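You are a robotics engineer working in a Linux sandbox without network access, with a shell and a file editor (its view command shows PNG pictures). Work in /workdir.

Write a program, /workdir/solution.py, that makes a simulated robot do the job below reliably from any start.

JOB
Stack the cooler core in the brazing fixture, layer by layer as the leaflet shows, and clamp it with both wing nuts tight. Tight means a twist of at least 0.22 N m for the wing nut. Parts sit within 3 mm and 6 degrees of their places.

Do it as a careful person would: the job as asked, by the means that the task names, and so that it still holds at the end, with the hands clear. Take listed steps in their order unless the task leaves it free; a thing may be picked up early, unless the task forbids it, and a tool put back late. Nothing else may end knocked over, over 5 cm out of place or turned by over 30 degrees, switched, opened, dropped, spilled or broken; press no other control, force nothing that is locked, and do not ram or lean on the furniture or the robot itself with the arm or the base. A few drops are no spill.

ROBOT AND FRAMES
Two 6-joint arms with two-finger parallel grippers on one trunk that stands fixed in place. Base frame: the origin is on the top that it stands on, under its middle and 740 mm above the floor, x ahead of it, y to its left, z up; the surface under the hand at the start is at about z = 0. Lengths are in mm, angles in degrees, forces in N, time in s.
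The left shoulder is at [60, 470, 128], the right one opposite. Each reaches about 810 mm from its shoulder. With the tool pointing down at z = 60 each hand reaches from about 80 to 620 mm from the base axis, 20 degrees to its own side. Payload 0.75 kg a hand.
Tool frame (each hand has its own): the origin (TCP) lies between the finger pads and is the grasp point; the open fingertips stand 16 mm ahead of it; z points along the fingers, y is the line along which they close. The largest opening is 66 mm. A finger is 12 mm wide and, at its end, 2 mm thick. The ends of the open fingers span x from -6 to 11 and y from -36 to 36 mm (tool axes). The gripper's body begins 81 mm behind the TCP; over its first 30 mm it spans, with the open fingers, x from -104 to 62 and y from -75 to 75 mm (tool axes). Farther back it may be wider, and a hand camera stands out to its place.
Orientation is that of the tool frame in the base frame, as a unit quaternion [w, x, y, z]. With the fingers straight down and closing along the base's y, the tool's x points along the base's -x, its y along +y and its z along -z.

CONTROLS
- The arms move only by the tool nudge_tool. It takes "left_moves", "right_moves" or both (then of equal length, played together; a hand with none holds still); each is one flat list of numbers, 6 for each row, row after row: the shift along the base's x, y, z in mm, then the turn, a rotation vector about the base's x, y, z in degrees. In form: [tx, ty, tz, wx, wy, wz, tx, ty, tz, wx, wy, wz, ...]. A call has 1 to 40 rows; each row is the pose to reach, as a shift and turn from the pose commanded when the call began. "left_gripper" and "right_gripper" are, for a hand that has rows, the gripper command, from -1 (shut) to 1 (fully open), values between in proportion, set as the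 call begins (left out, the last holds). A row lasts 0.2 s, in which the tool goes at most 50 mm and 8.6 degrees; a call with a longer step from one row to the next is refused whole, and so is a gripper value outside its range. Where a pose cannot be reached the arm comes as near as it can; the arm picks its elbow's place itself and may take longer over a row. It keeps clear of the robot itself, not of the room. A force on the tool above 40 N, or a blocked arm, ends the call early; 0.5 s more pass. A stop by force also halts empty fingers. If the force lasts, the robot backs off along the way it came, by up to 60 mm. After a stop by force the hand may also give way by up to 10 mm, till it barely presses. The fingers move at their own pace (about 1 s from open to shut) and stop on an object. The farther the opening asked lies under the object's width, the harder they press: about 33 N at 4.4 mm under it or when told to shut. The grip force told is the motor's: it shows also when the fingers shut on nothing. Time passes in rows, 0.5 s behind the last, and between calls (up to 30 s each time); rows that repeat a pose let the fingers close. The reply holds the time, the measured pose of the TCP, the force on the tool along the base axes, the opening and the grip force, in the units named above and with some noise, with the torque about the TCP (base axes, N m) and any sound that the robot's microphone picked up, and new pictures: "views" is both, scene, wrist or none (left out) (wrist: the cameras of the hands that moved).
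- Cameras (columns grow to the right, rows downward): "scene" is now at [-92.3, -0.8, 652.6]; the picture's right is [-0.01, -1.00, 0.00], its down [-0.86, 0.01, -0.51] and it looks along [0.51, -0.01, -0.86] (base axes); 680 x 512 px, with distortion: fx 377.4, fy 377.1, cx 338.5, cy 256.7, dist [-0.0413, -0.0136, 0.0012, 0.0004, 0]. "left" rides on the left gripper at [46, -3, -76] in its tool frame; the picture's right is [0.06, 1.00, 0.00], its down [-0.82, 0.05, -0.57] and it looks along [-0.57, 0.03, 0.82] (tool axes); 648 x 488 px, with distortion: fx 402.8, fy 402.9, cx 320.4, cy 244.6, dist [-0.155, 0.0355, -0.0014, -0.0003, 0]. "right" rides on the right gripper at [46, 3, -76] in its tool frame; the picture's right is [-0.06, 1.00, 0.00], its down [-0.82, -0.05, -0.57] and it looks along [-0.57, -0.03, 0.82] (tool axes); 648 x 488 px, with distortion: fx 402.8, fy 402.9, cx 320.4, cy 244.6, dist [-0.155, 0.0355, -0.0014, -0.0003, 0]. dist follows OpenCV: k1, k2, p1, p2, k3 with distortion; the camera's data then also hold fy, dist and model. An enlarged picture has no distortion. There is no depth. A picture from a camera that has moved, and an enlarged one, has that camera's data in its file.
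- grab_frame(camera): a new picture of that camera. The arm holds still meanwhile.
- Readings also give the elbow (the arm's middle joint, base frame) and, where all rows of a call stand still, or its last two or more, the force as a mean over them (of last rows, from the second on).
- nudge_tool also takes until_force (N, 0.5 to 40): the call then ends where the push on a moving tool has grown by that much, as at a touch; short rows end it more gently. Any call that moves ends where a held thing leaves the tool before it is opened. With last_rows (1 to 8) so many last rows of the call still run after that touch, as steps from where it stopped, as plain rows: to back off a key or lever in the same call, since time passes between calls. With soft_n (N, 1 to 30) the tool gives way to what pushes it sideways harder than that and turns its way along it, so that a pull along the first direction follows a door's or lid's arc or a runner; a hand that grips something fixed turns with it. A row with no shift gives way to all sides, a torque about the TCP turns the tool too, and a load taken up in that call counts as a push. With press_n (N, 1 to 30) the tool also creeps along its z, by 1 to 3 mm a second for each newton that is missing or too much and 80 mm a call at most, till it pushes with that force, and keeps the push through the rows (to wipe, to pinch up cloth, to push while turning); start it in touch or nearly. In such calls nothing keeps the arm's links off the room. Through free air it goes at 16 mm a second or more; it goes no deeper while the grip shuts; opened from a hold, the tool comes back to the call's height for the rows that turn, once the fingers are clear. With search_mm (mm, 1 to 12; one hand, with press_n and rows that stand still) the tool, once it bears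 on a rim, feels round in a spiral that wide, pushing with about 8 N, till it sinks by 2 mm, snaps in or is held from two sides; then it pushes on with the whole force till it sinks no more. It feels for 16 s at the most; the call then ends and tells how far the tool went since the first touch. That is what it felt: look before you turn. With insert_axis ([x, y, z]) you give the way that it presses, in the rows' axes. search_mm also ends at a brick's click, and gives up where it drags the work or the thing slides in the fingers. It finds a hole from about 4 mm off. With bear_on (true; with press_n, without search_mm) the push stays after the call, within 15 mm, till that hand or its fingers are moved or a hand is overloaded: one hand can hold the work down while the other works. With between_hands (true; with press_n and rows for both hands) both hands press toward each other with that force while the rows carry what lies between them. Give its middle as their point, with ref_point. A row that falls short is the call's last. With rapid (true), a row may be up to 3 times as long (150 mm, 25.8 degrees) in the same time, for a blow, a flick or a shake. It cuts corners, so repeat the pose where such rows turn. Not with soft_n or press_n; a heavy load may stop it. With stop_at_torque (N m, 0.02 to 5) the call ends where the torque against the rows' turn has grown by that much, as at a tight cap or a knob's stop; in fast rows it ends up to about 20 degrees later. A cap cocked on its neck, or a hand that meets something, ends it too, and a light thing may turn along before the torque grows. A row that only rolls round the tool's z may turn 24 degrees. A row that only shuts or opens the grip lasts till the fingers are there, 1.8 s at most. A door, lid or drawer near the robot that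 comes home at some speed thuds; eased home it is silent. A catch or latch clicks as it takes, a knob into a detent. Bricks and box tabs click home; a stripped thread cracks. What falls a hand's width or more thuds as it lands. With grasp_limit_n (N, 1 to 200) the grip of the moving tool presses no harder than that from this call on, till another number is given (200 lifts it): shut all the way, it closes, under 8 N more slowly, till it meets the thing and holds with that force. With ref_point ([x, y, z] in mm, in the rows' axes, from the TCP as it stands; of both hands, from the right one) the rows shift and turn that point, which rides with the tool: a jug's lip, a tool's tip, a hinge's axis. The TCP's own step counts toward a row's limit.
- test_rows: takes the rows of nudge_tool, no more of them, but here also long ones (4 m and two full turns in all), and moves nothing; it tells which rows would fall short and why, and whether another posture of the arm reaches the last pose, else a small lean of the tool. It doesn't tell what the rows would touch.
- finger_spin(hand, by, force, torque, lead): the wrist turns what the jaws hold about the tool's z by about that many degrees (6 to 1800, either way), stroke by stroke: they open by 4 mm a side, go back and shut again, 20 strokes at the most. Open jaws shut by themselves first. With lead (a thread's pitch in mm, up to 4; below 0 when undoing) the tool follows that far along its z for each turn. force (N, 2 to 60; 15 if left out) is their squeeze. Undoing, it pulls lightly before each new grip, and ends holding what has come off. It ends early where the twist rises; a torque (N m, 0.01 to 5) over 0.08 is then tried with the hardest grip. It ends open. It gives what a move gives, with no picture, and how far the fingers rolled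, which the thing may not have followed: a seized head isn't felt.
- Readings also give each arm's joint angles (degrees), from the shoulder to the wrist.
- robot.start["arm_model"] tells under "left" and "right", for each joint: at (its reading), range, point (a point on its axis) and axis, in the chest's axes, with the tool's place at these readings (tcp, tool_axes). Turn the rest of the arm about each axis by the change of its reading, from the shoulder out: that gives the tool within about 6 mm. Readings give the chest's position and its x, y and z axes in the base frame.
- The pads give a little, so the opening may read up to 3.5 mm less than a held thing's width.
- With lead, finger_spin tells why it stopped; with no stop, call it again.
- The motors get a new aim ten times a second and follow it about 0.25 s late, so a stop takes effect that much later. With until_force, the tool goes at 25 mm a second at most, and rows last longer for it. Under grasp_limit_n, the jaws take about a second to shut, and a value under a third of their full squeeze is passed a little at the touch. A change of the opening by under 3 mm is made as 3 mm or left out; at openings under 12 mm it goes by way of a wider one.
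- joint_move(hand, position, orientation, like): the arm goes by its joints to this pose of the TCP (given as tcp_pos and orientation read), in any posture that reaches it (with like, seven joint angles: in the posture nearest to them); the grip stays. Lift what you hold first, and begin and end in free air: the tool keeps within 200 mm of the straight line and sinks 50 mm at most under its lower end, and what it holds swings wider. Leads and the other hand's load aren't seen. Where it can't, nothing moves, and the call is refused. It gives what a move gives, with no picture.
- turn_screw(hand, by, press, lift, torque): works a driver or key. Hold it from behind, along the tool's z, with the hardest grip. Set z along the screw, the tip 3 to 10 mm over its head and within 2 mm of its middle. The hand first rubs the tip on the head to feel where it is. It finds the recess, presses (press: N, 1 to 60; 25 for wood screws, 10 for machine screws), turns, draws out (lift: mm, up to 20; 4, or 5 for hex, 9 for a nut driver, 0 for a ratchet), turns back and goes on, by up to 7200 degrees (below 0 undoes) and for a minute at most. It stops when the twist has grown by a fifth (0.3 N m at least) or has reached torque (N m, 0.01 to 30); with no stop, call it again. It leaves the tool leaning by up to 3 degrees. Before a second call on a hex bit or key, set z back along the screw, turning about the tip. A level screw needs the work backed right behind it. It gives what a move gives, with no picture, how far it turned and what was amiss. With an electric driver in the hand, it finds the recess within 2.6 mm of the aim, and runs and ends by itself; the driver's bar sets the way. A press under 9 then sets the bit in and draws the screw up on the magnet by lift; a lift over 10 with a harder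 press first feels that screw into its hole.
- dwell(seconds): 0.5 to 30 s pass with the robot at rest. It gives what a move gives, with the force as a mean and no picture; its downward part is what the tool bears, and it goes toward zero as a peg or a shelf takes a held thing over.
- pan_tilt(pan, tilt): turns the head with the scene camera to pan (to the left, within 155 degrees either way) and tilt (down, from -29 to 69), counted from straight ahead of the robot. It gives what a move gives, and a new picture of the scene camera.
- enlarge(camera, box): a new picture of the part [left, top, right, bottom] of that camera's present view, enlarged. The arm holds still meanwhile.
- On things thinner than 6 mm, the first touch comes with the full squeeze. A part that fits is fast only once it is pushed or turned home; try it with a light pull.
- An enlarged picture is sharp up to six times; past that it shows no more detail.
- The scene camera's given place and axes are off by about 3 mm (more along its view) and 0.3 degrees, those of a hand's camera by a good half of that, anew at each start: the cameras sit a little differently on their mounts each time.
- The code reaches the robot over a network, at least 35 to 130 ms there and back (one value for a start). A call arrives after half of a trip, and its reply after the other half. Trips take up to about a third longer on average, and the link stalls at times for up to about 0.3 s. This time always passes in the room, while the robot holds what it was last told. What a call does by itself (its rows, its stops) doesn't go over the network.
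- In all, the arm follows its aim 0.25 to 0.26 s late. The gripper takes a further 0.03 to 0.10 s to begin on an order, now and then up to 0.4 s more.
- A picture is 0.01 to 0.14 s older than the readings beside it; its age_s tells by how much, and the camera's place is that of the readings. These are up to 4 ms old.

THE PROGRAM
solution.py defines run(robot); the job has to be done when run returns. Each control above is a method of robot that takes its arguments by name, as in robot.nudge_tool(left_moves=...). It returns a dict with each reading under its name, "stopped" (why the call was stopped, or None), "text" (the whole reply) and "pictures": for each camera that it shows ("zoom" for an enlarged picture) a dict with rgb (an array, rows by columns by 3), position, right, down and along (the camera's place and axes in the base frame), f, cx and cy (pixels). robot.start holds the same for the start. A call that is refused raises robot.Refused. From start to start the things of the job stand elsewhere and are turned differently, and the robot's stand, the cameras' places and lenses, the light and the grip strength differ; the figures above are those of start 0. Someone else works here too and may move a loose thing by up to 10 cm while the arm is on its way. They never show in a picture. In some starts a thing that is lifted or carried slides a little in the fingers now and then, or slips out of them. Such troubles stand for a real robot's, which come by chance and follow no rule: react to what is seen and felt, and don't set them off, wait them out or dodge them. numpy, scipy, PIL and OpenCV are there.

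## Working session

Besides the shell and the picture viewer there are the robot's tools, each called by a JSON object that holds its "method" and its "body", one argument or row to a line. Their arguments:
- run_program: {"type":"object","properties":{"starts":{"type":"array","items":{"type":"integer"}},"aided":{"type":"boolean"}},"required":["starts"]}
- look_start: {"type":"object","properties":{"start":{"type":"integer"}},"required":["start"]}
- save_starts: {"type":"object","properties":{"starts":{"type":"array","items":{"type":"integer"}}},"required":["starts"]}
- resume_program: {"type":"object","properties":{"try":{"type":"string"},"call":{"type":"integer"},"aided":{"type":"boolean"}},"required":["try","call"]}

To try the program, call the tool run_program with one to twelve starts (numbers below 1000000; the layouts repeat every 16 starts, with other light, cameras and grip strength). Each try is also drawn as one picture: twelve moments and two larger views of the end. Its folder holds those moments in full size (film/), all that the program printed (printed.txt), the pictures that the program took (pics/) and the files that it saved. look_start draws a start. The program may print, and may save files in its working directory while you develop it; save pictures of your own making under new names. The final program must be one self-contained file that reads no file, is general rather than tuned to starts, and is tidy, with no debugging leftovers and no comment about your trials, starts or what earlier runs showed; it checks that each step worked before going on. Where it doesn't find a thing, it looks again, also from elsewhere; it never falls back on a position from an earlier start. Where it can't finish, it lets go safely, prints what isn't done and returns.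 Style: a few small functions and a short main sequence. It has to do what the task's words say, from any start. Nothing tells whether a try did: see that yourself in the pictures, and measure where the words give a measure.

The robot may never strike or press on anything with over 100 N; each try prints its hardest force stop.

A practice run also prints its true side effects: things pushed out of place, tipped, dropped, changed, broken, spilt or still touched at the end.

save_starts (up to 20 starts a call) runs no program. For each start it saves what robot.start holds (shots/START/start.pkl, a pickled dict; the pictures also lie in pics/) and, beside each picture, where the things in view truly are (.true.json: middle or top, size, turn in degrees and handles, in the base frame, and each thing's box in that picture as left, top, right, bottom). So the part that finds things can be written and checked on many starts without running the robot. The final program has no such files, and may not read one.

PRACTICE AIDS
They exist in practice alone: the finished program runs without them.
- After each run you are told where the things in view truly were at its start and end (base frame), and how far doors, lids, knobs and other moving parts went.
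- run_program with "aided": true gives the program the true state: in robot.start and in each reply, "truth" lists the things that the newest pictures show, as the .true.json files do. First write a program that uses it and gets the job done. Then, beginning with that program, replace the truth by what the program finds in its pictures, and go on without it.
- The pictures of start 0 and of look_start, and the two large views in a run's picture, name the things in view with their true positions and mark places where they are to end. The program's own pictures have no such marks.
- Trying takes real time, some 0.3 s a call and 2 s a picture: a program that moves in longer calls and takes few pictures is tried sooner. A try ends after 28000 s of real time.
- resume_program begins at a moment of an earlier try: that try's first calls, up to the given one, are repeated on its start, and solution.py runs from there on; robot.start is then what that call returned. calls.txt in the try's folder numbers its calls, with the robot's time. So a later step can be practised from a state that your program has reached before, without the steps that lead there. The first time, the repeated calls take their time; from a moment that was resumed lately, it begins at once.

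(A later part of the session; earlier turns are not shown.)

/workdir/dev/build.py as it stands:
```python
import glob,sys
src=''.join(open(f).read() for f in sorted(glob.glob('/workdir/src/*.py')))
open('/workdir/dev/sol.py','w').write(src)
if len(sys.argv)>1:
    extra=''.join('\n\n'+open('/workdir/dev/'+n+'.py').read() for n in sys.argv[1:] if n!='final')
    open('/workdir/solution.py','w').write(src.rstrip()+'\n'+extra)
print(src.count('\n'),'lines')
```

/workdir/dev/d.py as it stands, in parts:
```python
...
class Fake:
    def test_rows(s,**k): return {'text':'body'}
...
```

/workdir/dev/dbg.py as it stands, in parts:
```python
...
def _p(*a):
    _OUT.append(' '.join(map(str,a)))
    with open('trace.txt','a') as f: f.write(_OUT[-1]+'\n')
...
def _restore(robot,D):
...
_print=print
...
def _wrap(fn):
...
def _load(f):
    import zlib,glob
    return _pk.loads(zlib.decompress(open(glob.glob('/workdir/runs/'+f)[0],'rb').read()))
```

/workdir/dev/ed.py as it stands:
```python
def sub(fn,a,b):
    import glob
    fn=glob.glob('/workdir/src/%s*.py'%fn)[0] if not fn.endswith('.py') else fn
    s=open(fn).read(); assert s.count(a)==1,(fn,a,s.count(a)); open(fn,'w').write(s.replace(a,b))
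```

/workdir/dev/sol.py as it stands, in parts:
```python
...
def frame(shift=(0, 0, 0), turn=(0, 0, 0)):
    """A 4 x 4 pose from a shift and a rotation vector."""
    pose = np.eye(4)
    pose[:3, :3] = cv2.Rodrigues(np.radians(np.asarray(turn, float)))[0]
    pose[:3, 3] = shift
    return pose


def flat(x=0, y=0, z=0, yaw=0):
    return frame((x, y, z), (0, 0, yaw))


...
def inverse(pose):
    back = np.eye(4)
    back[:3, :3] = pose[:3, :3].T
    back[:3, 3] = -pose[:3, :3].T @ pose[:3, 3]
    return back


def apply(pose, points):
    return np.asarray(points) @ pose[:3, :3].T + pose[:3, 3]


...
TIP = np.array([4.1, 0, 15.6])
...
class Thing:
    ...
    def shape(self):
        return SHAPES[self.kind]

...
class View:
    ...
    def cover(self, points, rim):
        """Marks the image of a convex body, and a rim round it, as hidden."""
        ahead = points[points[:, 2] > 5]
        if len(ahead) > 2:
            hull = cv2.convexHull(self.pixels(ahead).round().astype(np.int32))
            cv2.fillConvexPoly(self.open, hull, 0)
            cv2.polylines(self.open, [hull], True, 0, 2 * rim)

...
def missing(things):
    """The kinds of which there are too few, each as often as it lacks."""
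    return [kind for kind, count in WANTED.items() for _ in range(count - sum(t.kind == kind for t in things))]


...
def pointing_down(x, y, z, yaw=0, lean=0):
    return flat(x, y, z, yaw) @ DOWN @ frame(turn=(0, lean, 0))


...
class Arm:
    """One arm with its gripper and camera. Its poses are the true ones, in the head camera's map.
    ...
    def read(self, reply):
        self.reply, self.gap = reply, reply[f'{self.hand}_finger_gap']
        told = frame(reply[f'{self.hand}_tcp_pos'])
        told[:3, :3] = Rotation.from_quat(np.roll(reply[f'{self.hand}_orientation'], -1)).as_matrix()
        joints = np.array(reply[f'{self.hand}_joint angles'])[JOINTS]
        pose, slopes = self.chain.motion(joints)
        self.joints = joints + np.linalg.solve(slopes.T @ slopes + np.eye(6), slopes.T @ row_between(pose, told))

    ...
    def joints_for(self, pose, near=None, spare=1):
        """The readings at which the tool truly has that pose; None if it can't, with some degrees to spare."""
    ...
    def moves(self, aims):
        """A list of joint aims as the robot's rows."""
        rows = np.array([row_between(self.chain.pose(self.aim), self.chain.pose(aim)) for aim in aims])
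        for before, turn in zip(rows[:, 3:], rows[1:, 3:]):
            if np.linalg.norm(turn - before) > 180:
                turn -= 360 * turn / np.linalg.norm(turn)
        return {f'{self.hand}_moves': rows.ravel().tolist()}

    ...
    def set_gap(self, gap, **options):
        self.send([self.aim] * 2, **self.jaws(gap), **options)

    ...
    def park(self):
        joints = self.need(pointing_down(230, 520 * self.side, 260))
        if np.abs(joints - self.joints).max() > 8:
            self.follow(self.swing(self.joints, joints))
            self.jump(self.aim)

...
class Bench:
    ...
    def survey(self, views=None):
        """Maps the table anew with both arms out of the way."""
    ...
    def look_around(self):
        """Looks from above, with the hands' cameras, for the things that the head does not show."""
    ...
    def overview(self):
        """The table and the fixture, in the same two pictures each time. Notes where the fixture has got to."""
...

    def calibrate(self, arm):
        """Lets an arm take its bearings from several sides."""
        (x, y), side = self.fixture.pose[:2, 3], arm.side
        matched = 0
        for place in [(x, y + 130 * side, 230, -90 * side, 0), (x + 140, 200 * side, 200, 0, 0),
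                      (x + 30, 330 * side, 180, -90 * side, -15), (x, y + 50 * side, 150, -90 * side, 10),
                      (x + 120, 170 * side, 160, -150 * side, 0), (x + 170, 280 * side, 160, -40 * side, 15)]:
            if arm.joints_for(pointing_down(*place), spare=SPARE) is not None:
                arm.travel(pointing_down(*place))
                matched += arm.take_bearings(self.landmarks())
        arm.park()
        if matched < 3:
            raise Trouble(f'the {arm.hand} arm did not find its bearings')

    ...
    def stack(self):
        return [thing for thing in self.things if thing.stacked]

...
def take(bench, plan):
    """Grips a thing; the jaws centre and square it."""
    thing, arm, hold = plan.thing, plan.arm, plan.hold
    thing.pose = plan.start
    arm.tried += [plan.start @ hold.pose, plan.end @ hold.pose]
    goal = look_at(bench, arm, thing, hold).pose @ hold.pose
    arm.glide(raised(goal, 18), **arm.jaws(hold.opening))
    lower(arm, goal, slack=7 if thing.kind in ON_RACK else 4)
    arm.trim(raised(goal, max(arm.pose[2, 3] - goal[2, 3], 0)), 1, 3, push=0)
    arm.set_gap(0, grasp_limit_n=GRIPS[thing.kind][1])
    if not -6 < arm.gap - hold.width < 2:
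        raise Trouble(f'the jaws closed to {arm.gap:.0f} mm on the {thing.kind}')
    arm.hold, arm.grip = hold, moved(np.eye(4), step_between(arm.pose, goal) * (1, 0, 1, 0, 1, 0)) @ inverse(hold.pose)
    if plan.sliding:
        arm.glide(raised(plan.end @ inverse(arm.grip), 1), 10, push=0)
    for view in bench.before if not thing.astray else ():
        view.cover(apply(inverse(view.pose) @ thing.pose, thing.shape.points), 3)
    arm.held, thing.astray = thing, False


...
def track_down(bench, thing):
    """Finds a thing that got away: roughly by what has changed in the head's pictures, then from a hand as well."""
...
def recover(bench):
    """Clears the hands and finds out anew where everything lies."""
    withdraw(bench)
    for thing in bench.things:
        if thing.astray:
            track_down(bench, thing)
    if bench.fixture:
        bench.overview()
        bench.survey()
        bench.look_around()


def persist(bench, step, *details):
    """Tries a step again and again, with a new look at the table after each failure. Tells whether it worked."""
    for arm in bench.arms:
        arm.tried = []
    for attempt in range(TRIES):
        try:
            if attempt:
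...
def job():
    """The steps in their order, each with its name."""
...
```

View /workdir/v.png

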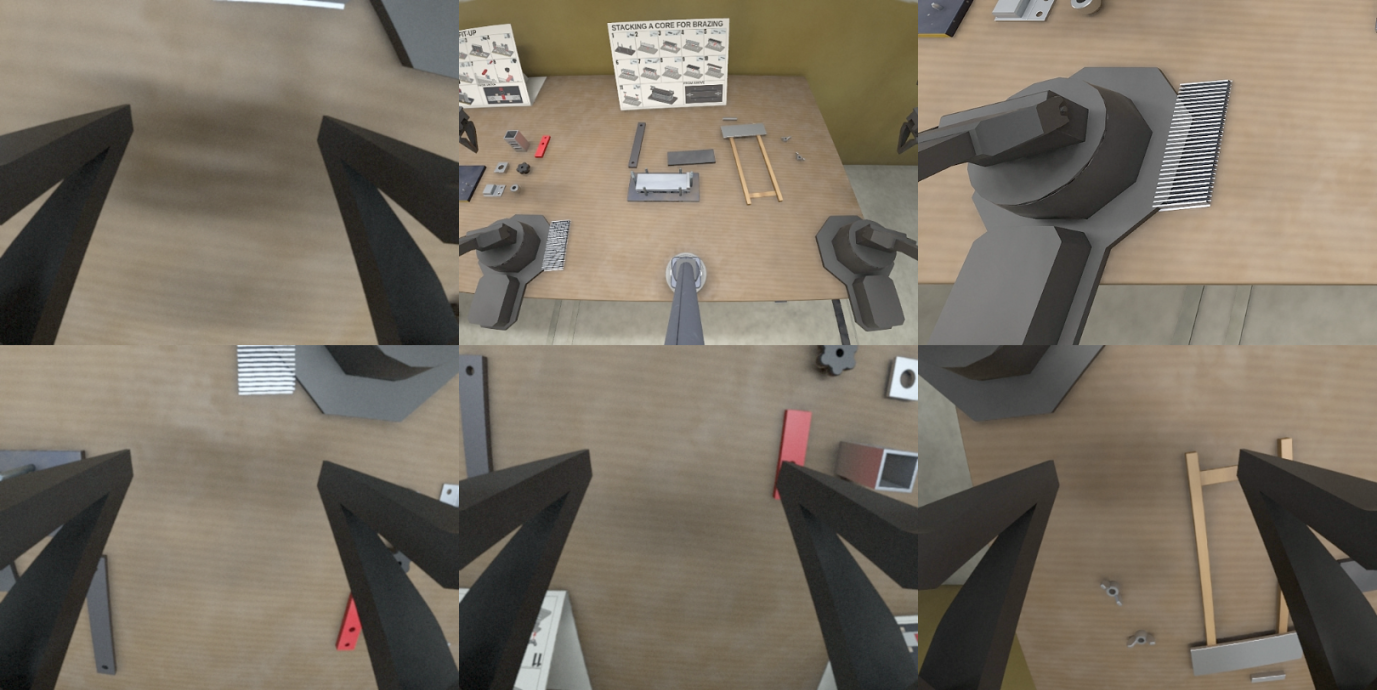

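```bash
cd /workdir/dev; python3 - <<'E'
from ed import sub
sub('70','''    for view in bench.before if not thing.astray else ():
        view.cover(apply(inverse(view.pose) @ thing.pose, thing.shape.points), 3)
    arm.held, thing.astray = thing, False
''','''    bench.vacate(thing)
    arm.held, thing.astray = thing, False
''')
sub('60','''    def calibrate(self, arm):''','''    def vacate(self, thing):
        """Masks the place that a thing has left in the last overview, so that it won't count as a change."""
        for view in self.before if not thing.astray else ():
            view.cover(apply(inverse(view.pose) @ thing.pose, thing.shape.points), 3)

    def calibrate(self, arm):''')
sub('90','''    if bench.fixture:
        bench.overview()
        bench.survey()
        bench.look_around()
''','''    if bench.fixture:
        known = bench.things
        bench.overview()
        bench.survey()
        bench.look_around()
        for thing in known if bench.before else ():
            if thing not in bench.things and thing.kind in missing(bench.things):
                bench.vacate(thing)
                track_down(bench, thing)
                thing.astray = True
                bench.things.append(thing)
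''')
E
ls ../runs/052_start269/ | grep state | tr '\n' ' '; cat > xr.py <<'E'
def _exp(robot):
    bench=_restore(robot,_load('052_start269/state_trouble_554.z'))
    for a in bench.arms: a.read(robot.start)
    k=2+len(bench.stack())
    recover(bench)
    for step in list(job())[k:k+1]:
        if not persist(bench,*step[1:]): _p('GAVE UP'); break
    persist(bench,withdraw)
run=_wrap(_exp)
E
python3 build.py dbg x0 xr; sed -n 552,558p ../runs/052_start269/calls.txt | cut -c1-100
```

```text
state_end_863.z state_longbar_274.z state_longbar_340.z state_narrowfin_307.z state_shortbar_115.z state_shortbar_202.z state_shortbar_436.z state_thickplate_80.z state_thinsheet_237.z state_thinsheet_403.z state_trouble_554.z state_trouble_597.z state_trouble_635.z state_trouble_673.z state_trouble_711.z state_trouble_749.z state_trouble_787.z state_trouble_825.z state_widefin_145.z state_widefin_468.z state_widefin_597.z state_widefin_635.z state_widefin_673.z state_widefin_711.z state_widefin_749.z state_widefin_787.z state_widefin_825.z state_widefin_863.z 1918 lines
552 862.2 s grab_frame
553 865.0 s nudge_tool
554 865.0 s grab_frame
555 868.6 s nudge_tool
556 870.3 s nudge_tool
557 871.1 s joint_move
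558 874.4 s nudge_tool
```

{"method": "resume_program", "body": {
  "try": "052_start269",
  "call": 554
}}

```text
start 269: the program ran to its end; ended at 1677 s after 589 calls; force stops 0; side effects: none; picture: runs/053_start269/film.png
truly, at the start (base frame, mm): thick side plate middle [491.0, -207.0, 15.0], turned -84.0 degrees; short bar middle [556.0, -165.0, 5.0], turned -180.0 degrees; short bar middle [47.0, -151.0, 5.0], turned 20.0 degrees; wide fin middle [351.0, 287.0, 5.0], turned -80.0 degrees; thin parting sheet middle [406.0, -217.0, 13.0], turned -84.0 degrees; long bar middle [501.0, -38.0, 5.0], turned 42.0 degrees; long bar middle [163.0, 214.0, 5.0], turned 0.0 degrees; narrow fin middle [458.0, 313.0, 5.0], turned 89.0 degrees; thin parting sheet middle [322.0, -226.0, 13.0], turned -84.0 degrees; short bar middle [183.0, 115.0, 5.0], turned 9.0 degrees; short bar middle [220.0, 261.0, 5.0], turned 103.0 degrees; wide fin middle [150.0, 351.0, 5.0], turned 4.0 degrees; thick side plate middle [237.0, -236.0, 15.0], turned -84.0 degrees; graphite block middle [375.0, -15.0, 5.0], turned -85.0 degrees; pressure bar middle [434.0, 174.0, 5.0], turned 177.0 degrees; wing nut middle [374.0, -386.0, 10.0], turned -146.0 degrees
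truly, at the end (base frame, mm): thick side plate middle [491.0, -207.0, 15.0], turned -84.0 degrees; short bar middle [556.0, -165.0, 5.0], turned -180.0 degrees; short bar middle [261.0, -5.0, 45.0], turned 90.0 degrees; wide fin middle [260.0, 69.0, 22.0], turned 90.0 degrees; thin parting sheet middle [260.0, 71.0, 39.0], turned 90.0 degrees; long bar middle [240.0, 69.0, 33.0], turned 90.0 degrees; long bar middle [283.0, 71.0, 33.0], turned -90.0 degrees; narrow fin middle [261.0, 71.0, 33.0], turned -90.0 degrees; thin parting sheet middle [261.0, 71.0, 28.0], turned 90.0 degrees; short bar middle [261.0, 145.0, 22.0], turned -90.0 degrees; wide fin middle [78.0, 361.0, 5.0], turned 6.0 degrees; thick side plate middle [260.0, 70.0, 15.0], turned 90.0 degrees; graphite block middle [375.0, -15.0, 5.0], turned -85.0 degrees; pressure bar middle [434.0, 174.0, 5.0], turned 177.0 degrees; wing nut middle [374.0, -386.0, 10.0], turned -146.0 degrees; wing nut middle [456.0, -356.0, 10.0], turned -82.0 degrees
Trouble: no arm can bring the wide fin to its place.
Trouble: no arm can bring the wide fin to its place.
Trouble: no arm can bring the wide fin to its place.
Trouble: no arm can bring the wide fin to its place.
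Trouble: no arm can bring the wide fin to its place.
Trouble: no arm can bring the wide fin to its place.
Trouble: no arm can bring the wide fin to its place.
Trouble: no arm can bring the wide fin to its place.
Trouble: no arm can bring the wide fin to its place.
calls 590 real 1135 s
```

```bash
cd /workdir/dev; grep -a "hunt\|tracked\|survey" ../runs/053_start269/trace.txt | head -6 | cut -c1-150; cat > xg.py <<'E'
def _exp(robot):
    arm=Arm(robot,'left'); arm.park()
    for gap in (0,66):
      arm.set_gap(gap)
      for bearing in (-45,-90,-120):
        for lean in (0,20,40):
            out=[]
            for yaw in (0,90,180):
                def pose(r,z=9):
                    return flat(60,470,0,bearing)@flat(r,0,z)@frame(turn=(0,lean,0))@pointing_down(0,0,0,yaw)@frame(-TIP)
                def ok(r):
                    aims=[arm.joints_for(p) for p in (pose(260,140),pose(260,40),pose(r,40),pose(r))]
                    if any(a is None for a in aims): return None
                    t=robot.test_rows(**arm.moves([*np.linspace(arm.aim,aims[0],5)[1:],*aims[1:]]))['text']
                    return 'body' not in t
                lo,hi=60,252; why=''
                while hi-lo>6:
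                    mid=(lo+hi)/2; o=ok(mid)
                    if o: hi=mid
                    else: lo=mid; why='ik' if o is None else ''
                out.append('%3.0f%2s'%(hi,why))
            _print('gap',gap,'bearing',bearing,'lean',lean,*out)
run=_wrap(_exp)
E
python3 build.py dbg xg
```

```text
survey @13 t875 missing ['wide fin']
  hunt wide fin [ 81.  360.3  15. ] ypr [3.3 0.  0. ] @45 t954
  hunt wide fin [ 79.3 361.6  12.3] ypr [-174.1   -1.    -0.4] @52 t973
  tracked wide fin [ 79.3 361.6  12.3] ypr [-174.1   -1.    -0.4] @52 t973
  hunt wide fin [ 80.  359.7  15. ] ypr [-175.2    0.     0. ] @97 t1037
  hunt wide fin [ 79.4 360.9  13.7] ypr [-174.9    0.     0. ] @104 t1055
1918 lines
```

{"method": "run_program", "body": {
  "starts": [269],
  "aided": true
}}

```text
start 269: the program ran to its end; ended at 22 s after 185 calls; force stops 0; side effects: none; picture: runs/054_start269/film.png
truly, at the start (base frame, mm): thick side plate middle [491.0, -207.0, 15.0], turned -84.0 degrees; short bar middle [556.0, -165.0, 5.0], turned -180.0 degrees; short bar middle [47.0, -151.0, 5.0], turned 20.0 degrees; wide fin middle [351.0, 287.0, 5.0], turned -80.0 degrees; thin parting sheet middle [406.0, -217.0, 13.0], turned -84.0 degrees; long bar middle [501.0, -38.0, 5.0], turned 42.0 degrees; long bar middle [163.0, 214.0, 5.0], turned 0.0 degrees; narrow fin middle [458.0, 313.0, 5.0], turned 89.0 degrees; thin parting sheet middle [322.0, -226.0, 13.0], turned -84.0 degrees; short bar middle [183.0, 115.0, 5.0], turned 9.0 degrees; short bar middle [220.0, 261.0, 5.0], turned 103.0 degrees; wide fin middle [150.0, 351.0, 5.0], turned 4.0 degrees; thick side plate middle [237.0, -236.0, 15.0], turned -84.0 degrees; graphite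 block middle [375.0, -15.0, 5.0], turned -85.0 degrees; pressure bar middle [434.0, 174.0, 5.0], turned 177.0 degrees; wing nut middle [374.0, -386.0, 10.0], turned -146.0 degrees
truly, at the end (base frame, mm): thick side plate middle [491.0, -207.0, 15.0], turned -84.0 degrees; short bar middle [556.0, -165.0, 5.0], turned -180.0 degrees; short bar middle [47.0, -151.0, 5.0], turned 20.0 degrees; wide fin middle [351.0, 287.0, 5.0], turned -80.0 degrees; thin parting sheet middle [406.0, -217.0, 13.0], turned -84.0 degrees; long bar middle [501.0, -38.0, 5.0], turned 42.0 degrees; long bar middle [163.0, 214.0, 5.0], turned 0.0 degrees; narrow fin middle [458.0, 313.0, 5.0], turned 89.0 degrees; thin parting sheet middle [322.0, -226.0, 13.0], turned -84.0 degrees; short bar middle [183.0, 115.0, 5.0], turned 9.0 degrees; short bar middle [220.0, 261.0, 5.0], turned 103.0 degrees; wide fin middle [150.0, 351.0, 5.0], turned 4.0 degrees; thick side plate middle [237.0, -236.0, 15.0], turned -84.0 degrees; graphite block middle [375.0, -15.0, 5.0], turned -85.0 degrees; pressure bar middle [434.0, 174.0, 5.0], turned 177.0 degrees; wing nut middle [374.0, -386.0, 10.0], turned -146.0 degrees
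gap 0 bearing -45 lean 0 144   144   252ik
gap 0 bearing -45 lean 20 120   126   252ik
gap 0 bearing -45 lean 40 120   120   252ik
gap 0 bearing -90 lean 0 138   144   252ik
gap 0 bearing -90 lean 20 114   120   252ik
gap 0 bearing -90 lean 40 114   114   252ik
gap 0 bearing -120 lean 0 144   144   252ik
gap 0 bearing -120 lean 20 120   120   252ik
gap 0 bearing -120 lean 40 120   120   252ik
gap 66 bearing -45 lean 0 138   180   252ik
gap 66 bearing -45 lean 20 120   156   252ik
gap 66 bearing -45 lean 40 120   150   252ik
gap 66 bearing -90 lean 0 138   174   252ik
gap 66 bearing -90 lean 20 120   150   252ik
gap 66 bearing -90 lean 40 114   144   252ik
gap 66 bearing -120 lean 0 132   180   252ik
gap 66 bearing -120 lean 20 114   156   252ik
gap 66 bearing -120 lean 40 114   144   252ik
calls 186 real 28 s
```

```bash
cd /workdir; grep -al "Giving up" runs/0[34]*/printed.txt | while read f; do echo "$f: $(grep -a '^Trouble' $f | tail -1 | cut -c1-110)"; done; grep -a -B3 -A6 "is not where it was" runs/04[58]*/trace.txt runs/052*/trace.txt runs/039*/trace.txt | grep -a " take " | cut -c1-150
```

```text
runs/030_start53/printed.txt: Trouble: the right hand met something 13 mm too early.
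runs/032_start67/printed.txt: Trouble: a wing nut does not show on its stud.
runs/032_start70/printed.txt: Trouble: no arm can bring the wide fin to its place.
runs/032_start74/printed.txt: Trouble: a wing nut does not get tight.
runs/035_start218/printed.txt: Trouble: the right arm was stopped: stopped in row 4 (right hand): the force on the tool passed its limit at 5
runs/035_start219/printed.txt: Trouble: the right hand met something 8 mm too early.
runs/039_start221/printed.txt: Trouble: the wide fin slipped out of the left hand.
runs/039_start226/printed.txt: Trouble: the short bar is not where it was.
runs/043_start230/printed.txt: Trouble: a wing nut is stuck above the pressure bar.
runs/048_start252/printed.txt: Trouble: the left arm was stopped: stopped in row 7 (left hand): the force on the tool passed its limit at 48 
runs/045_start245/trace.txt- take left narrow fin [422.1 309.7   0. ] yaw 98 hold [0. 0. 3.] lean 0 cost 0.0  to [251.9 -30.5  32.3] @421 t577
runs/048_start257/trace.txt- take left short bar [301.5 -73.4   0. ] yaw -0 hold [-3.   0.   2.4] lean 10 cost 3.4  to [212.   95.6  20.8] @214 t432
runs/048_start260/trace.txt- take left short bar [483.5 335.2   0. ] yaw 47 hold [-3.   0.   1.9] lean 5 cost 0.3  to [264.6 143.9  20.8] @197 t359
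runs/048_start262/trace.txt- take left long bar [497.3 362.2   0. ] yaw 94 hold [0.  0.  4.5] lean 0 cost 0.0  to [283.   71.   32.3] @611 t1042
runs/052_start265/trace.txt- take left pressure bar [470.6 117.    0. ] yaw 70 hold [0.  0.  2.4] lean 10 cost 1.0  to [260.2  72.3  68.8] @602 t1171
runs/052_start268/trace.txt- take left wide fin [320.1 317.5   0. ] yaw 86 hold [0.  0.  1.5] lean 0 cost 0.0  to [261.1  76.1  20.9] @182 t330
runs/052_start270/trace.txt- take left long bar [569.4 299.    0. ] yaw 43 hold [0.  0.  4.5] lean 0 cost 4.1  to [279.4  70.3  32.3] @300 t567
runs/052_start273/trace.txt- take left short bar [316.6 -81.3   0. ] yaw -1 hold [-3.   0.   2.8] lean 15 cost 3.1  to [211.6  94.9  43.7] @531 t1048
runs/052_start274/trace.txt- take right short bar [ 283.5 -400.2    0. ] yaw 140 hold [3.  0.  1.5] lean 0 cost 0.1  to [ 257.5 -103.8   20.8] @142 t2
runs/039_start226/trace.txt- take right short bar [ 443.8 -186.1    0. ] yaw 96 hold [0.  0.  1.5] lean 0 cost 5.1  to [160.   0.   0.] @439 t836
runs/039_start226/trace.txt- take left short bar [ 62.6 206.9   0. ] yaw -179 hold [ -0.  -18.    1.5] lean 0 cost 7.3  to [160.  20.   0.] @509 t995
runs/039_start226/trace.txt- take right short bar [ 151.1 -235.3    0. ] yaw -3 hold [0.  0.  2.4] lean 10 cost 6.1  to [360. -20.   0.] @563 t1082
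runs/039_start226/trace.txt- take right short bar [ 151.1 -235.3    0. ] yaw -3 hold [0.  0.  1.9] lean 5 cost 5.5  to [180. 100.   0.] @607 t1153
runs/039_start226/trace.txt- take right short bar [ 151.1 -235.3    0. ] yaw -3 hold [0.  0.  1.9] lean 5 cost 5.5  to [180. 100.   0.] @626 t1184
runs/039_start226/trace.txt- take right short bar [ 151.1 -235.3    0. ] yaw -3 hold [0.  0.  1.9] lean 5 cost 5.5  to [180. 100.   0.] @644 t1213
runs/039_start226/trace.txt- take right short bar [ 151.1 -235.3    0. ] yaw -3 hold [0.  0.  1.9] lean 5 cost 5.5  to [180. 100.   0.] @662 t1243
runs/039_start228/trace.txt- take left short bar [475.  335.9   0. ] yaw 47 hold [-3.   0.   1.5] lean 0 cost 0.1  to [258.2  -4.3  20.8] @135 t260
runs/039_start230/trace.txt- take left long bar [531.2 312.5   0. ] yaw 93 hold [0.  0.  4.5] lean 0 cost 0.0  to [283.5  72.3  32.3] @377 t525
runs/039_start231/trace.txt- take right wing nut [ 563.4 -308.9    0. ] yaw 97 hold [0. 0. 4.] lean 0 cost 0.0  to [263.9 -15.9  93.3] @772 t1485
```

```bash
cd /workdir; ls; wc -l src/*; cat dev/build.py; cat dev/xr.py
```

```text
dev
pics
runs
shots
solution.py
src
start0
v.png
v2.png
v3.png
   90 src/10_geometry.py
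  140 src/20_shapes.py
  228 src/30_vision.py
  228 src/40_survey.py
   97 src/45_hunt.py
  334 src/50_arm.py
  251 src/60_bench.py
  328 src/70_handling.py
  142 src/80_nuts.py
   80 src/90_main.py
 1918 total
import glob,sys
src=''.join(open(f).read() for f in sorted(glob.glob('/workdir/src/*.py')))
open('/workdir/dev/sol.py','w').write(src)
if len(sys.argv)>1:
    extra=''.join('\n\n'+open('/workdir/dev/'+n+'.py').read() for n in sys.argv[1:] if n!='final')
    open('/workdir/solution.py','w').write(src.rstrip()+'\n'+extra)
print(src.count('\n'),'lines')
def _exp(robot):
    bench=_restore(robot,_load('052_start269/state_trouble_554.z'))
    for a in bench.arms: a.read(robot.start)
    k=2+len(bench.stack())
    recover(bench)
    for step in list(job())[k:k+1]:
        if not persist(bench,*step[1:]): _p('GAVE UP'); break
    persist(bench,withdraw)
run=_wrap(_exp)
```

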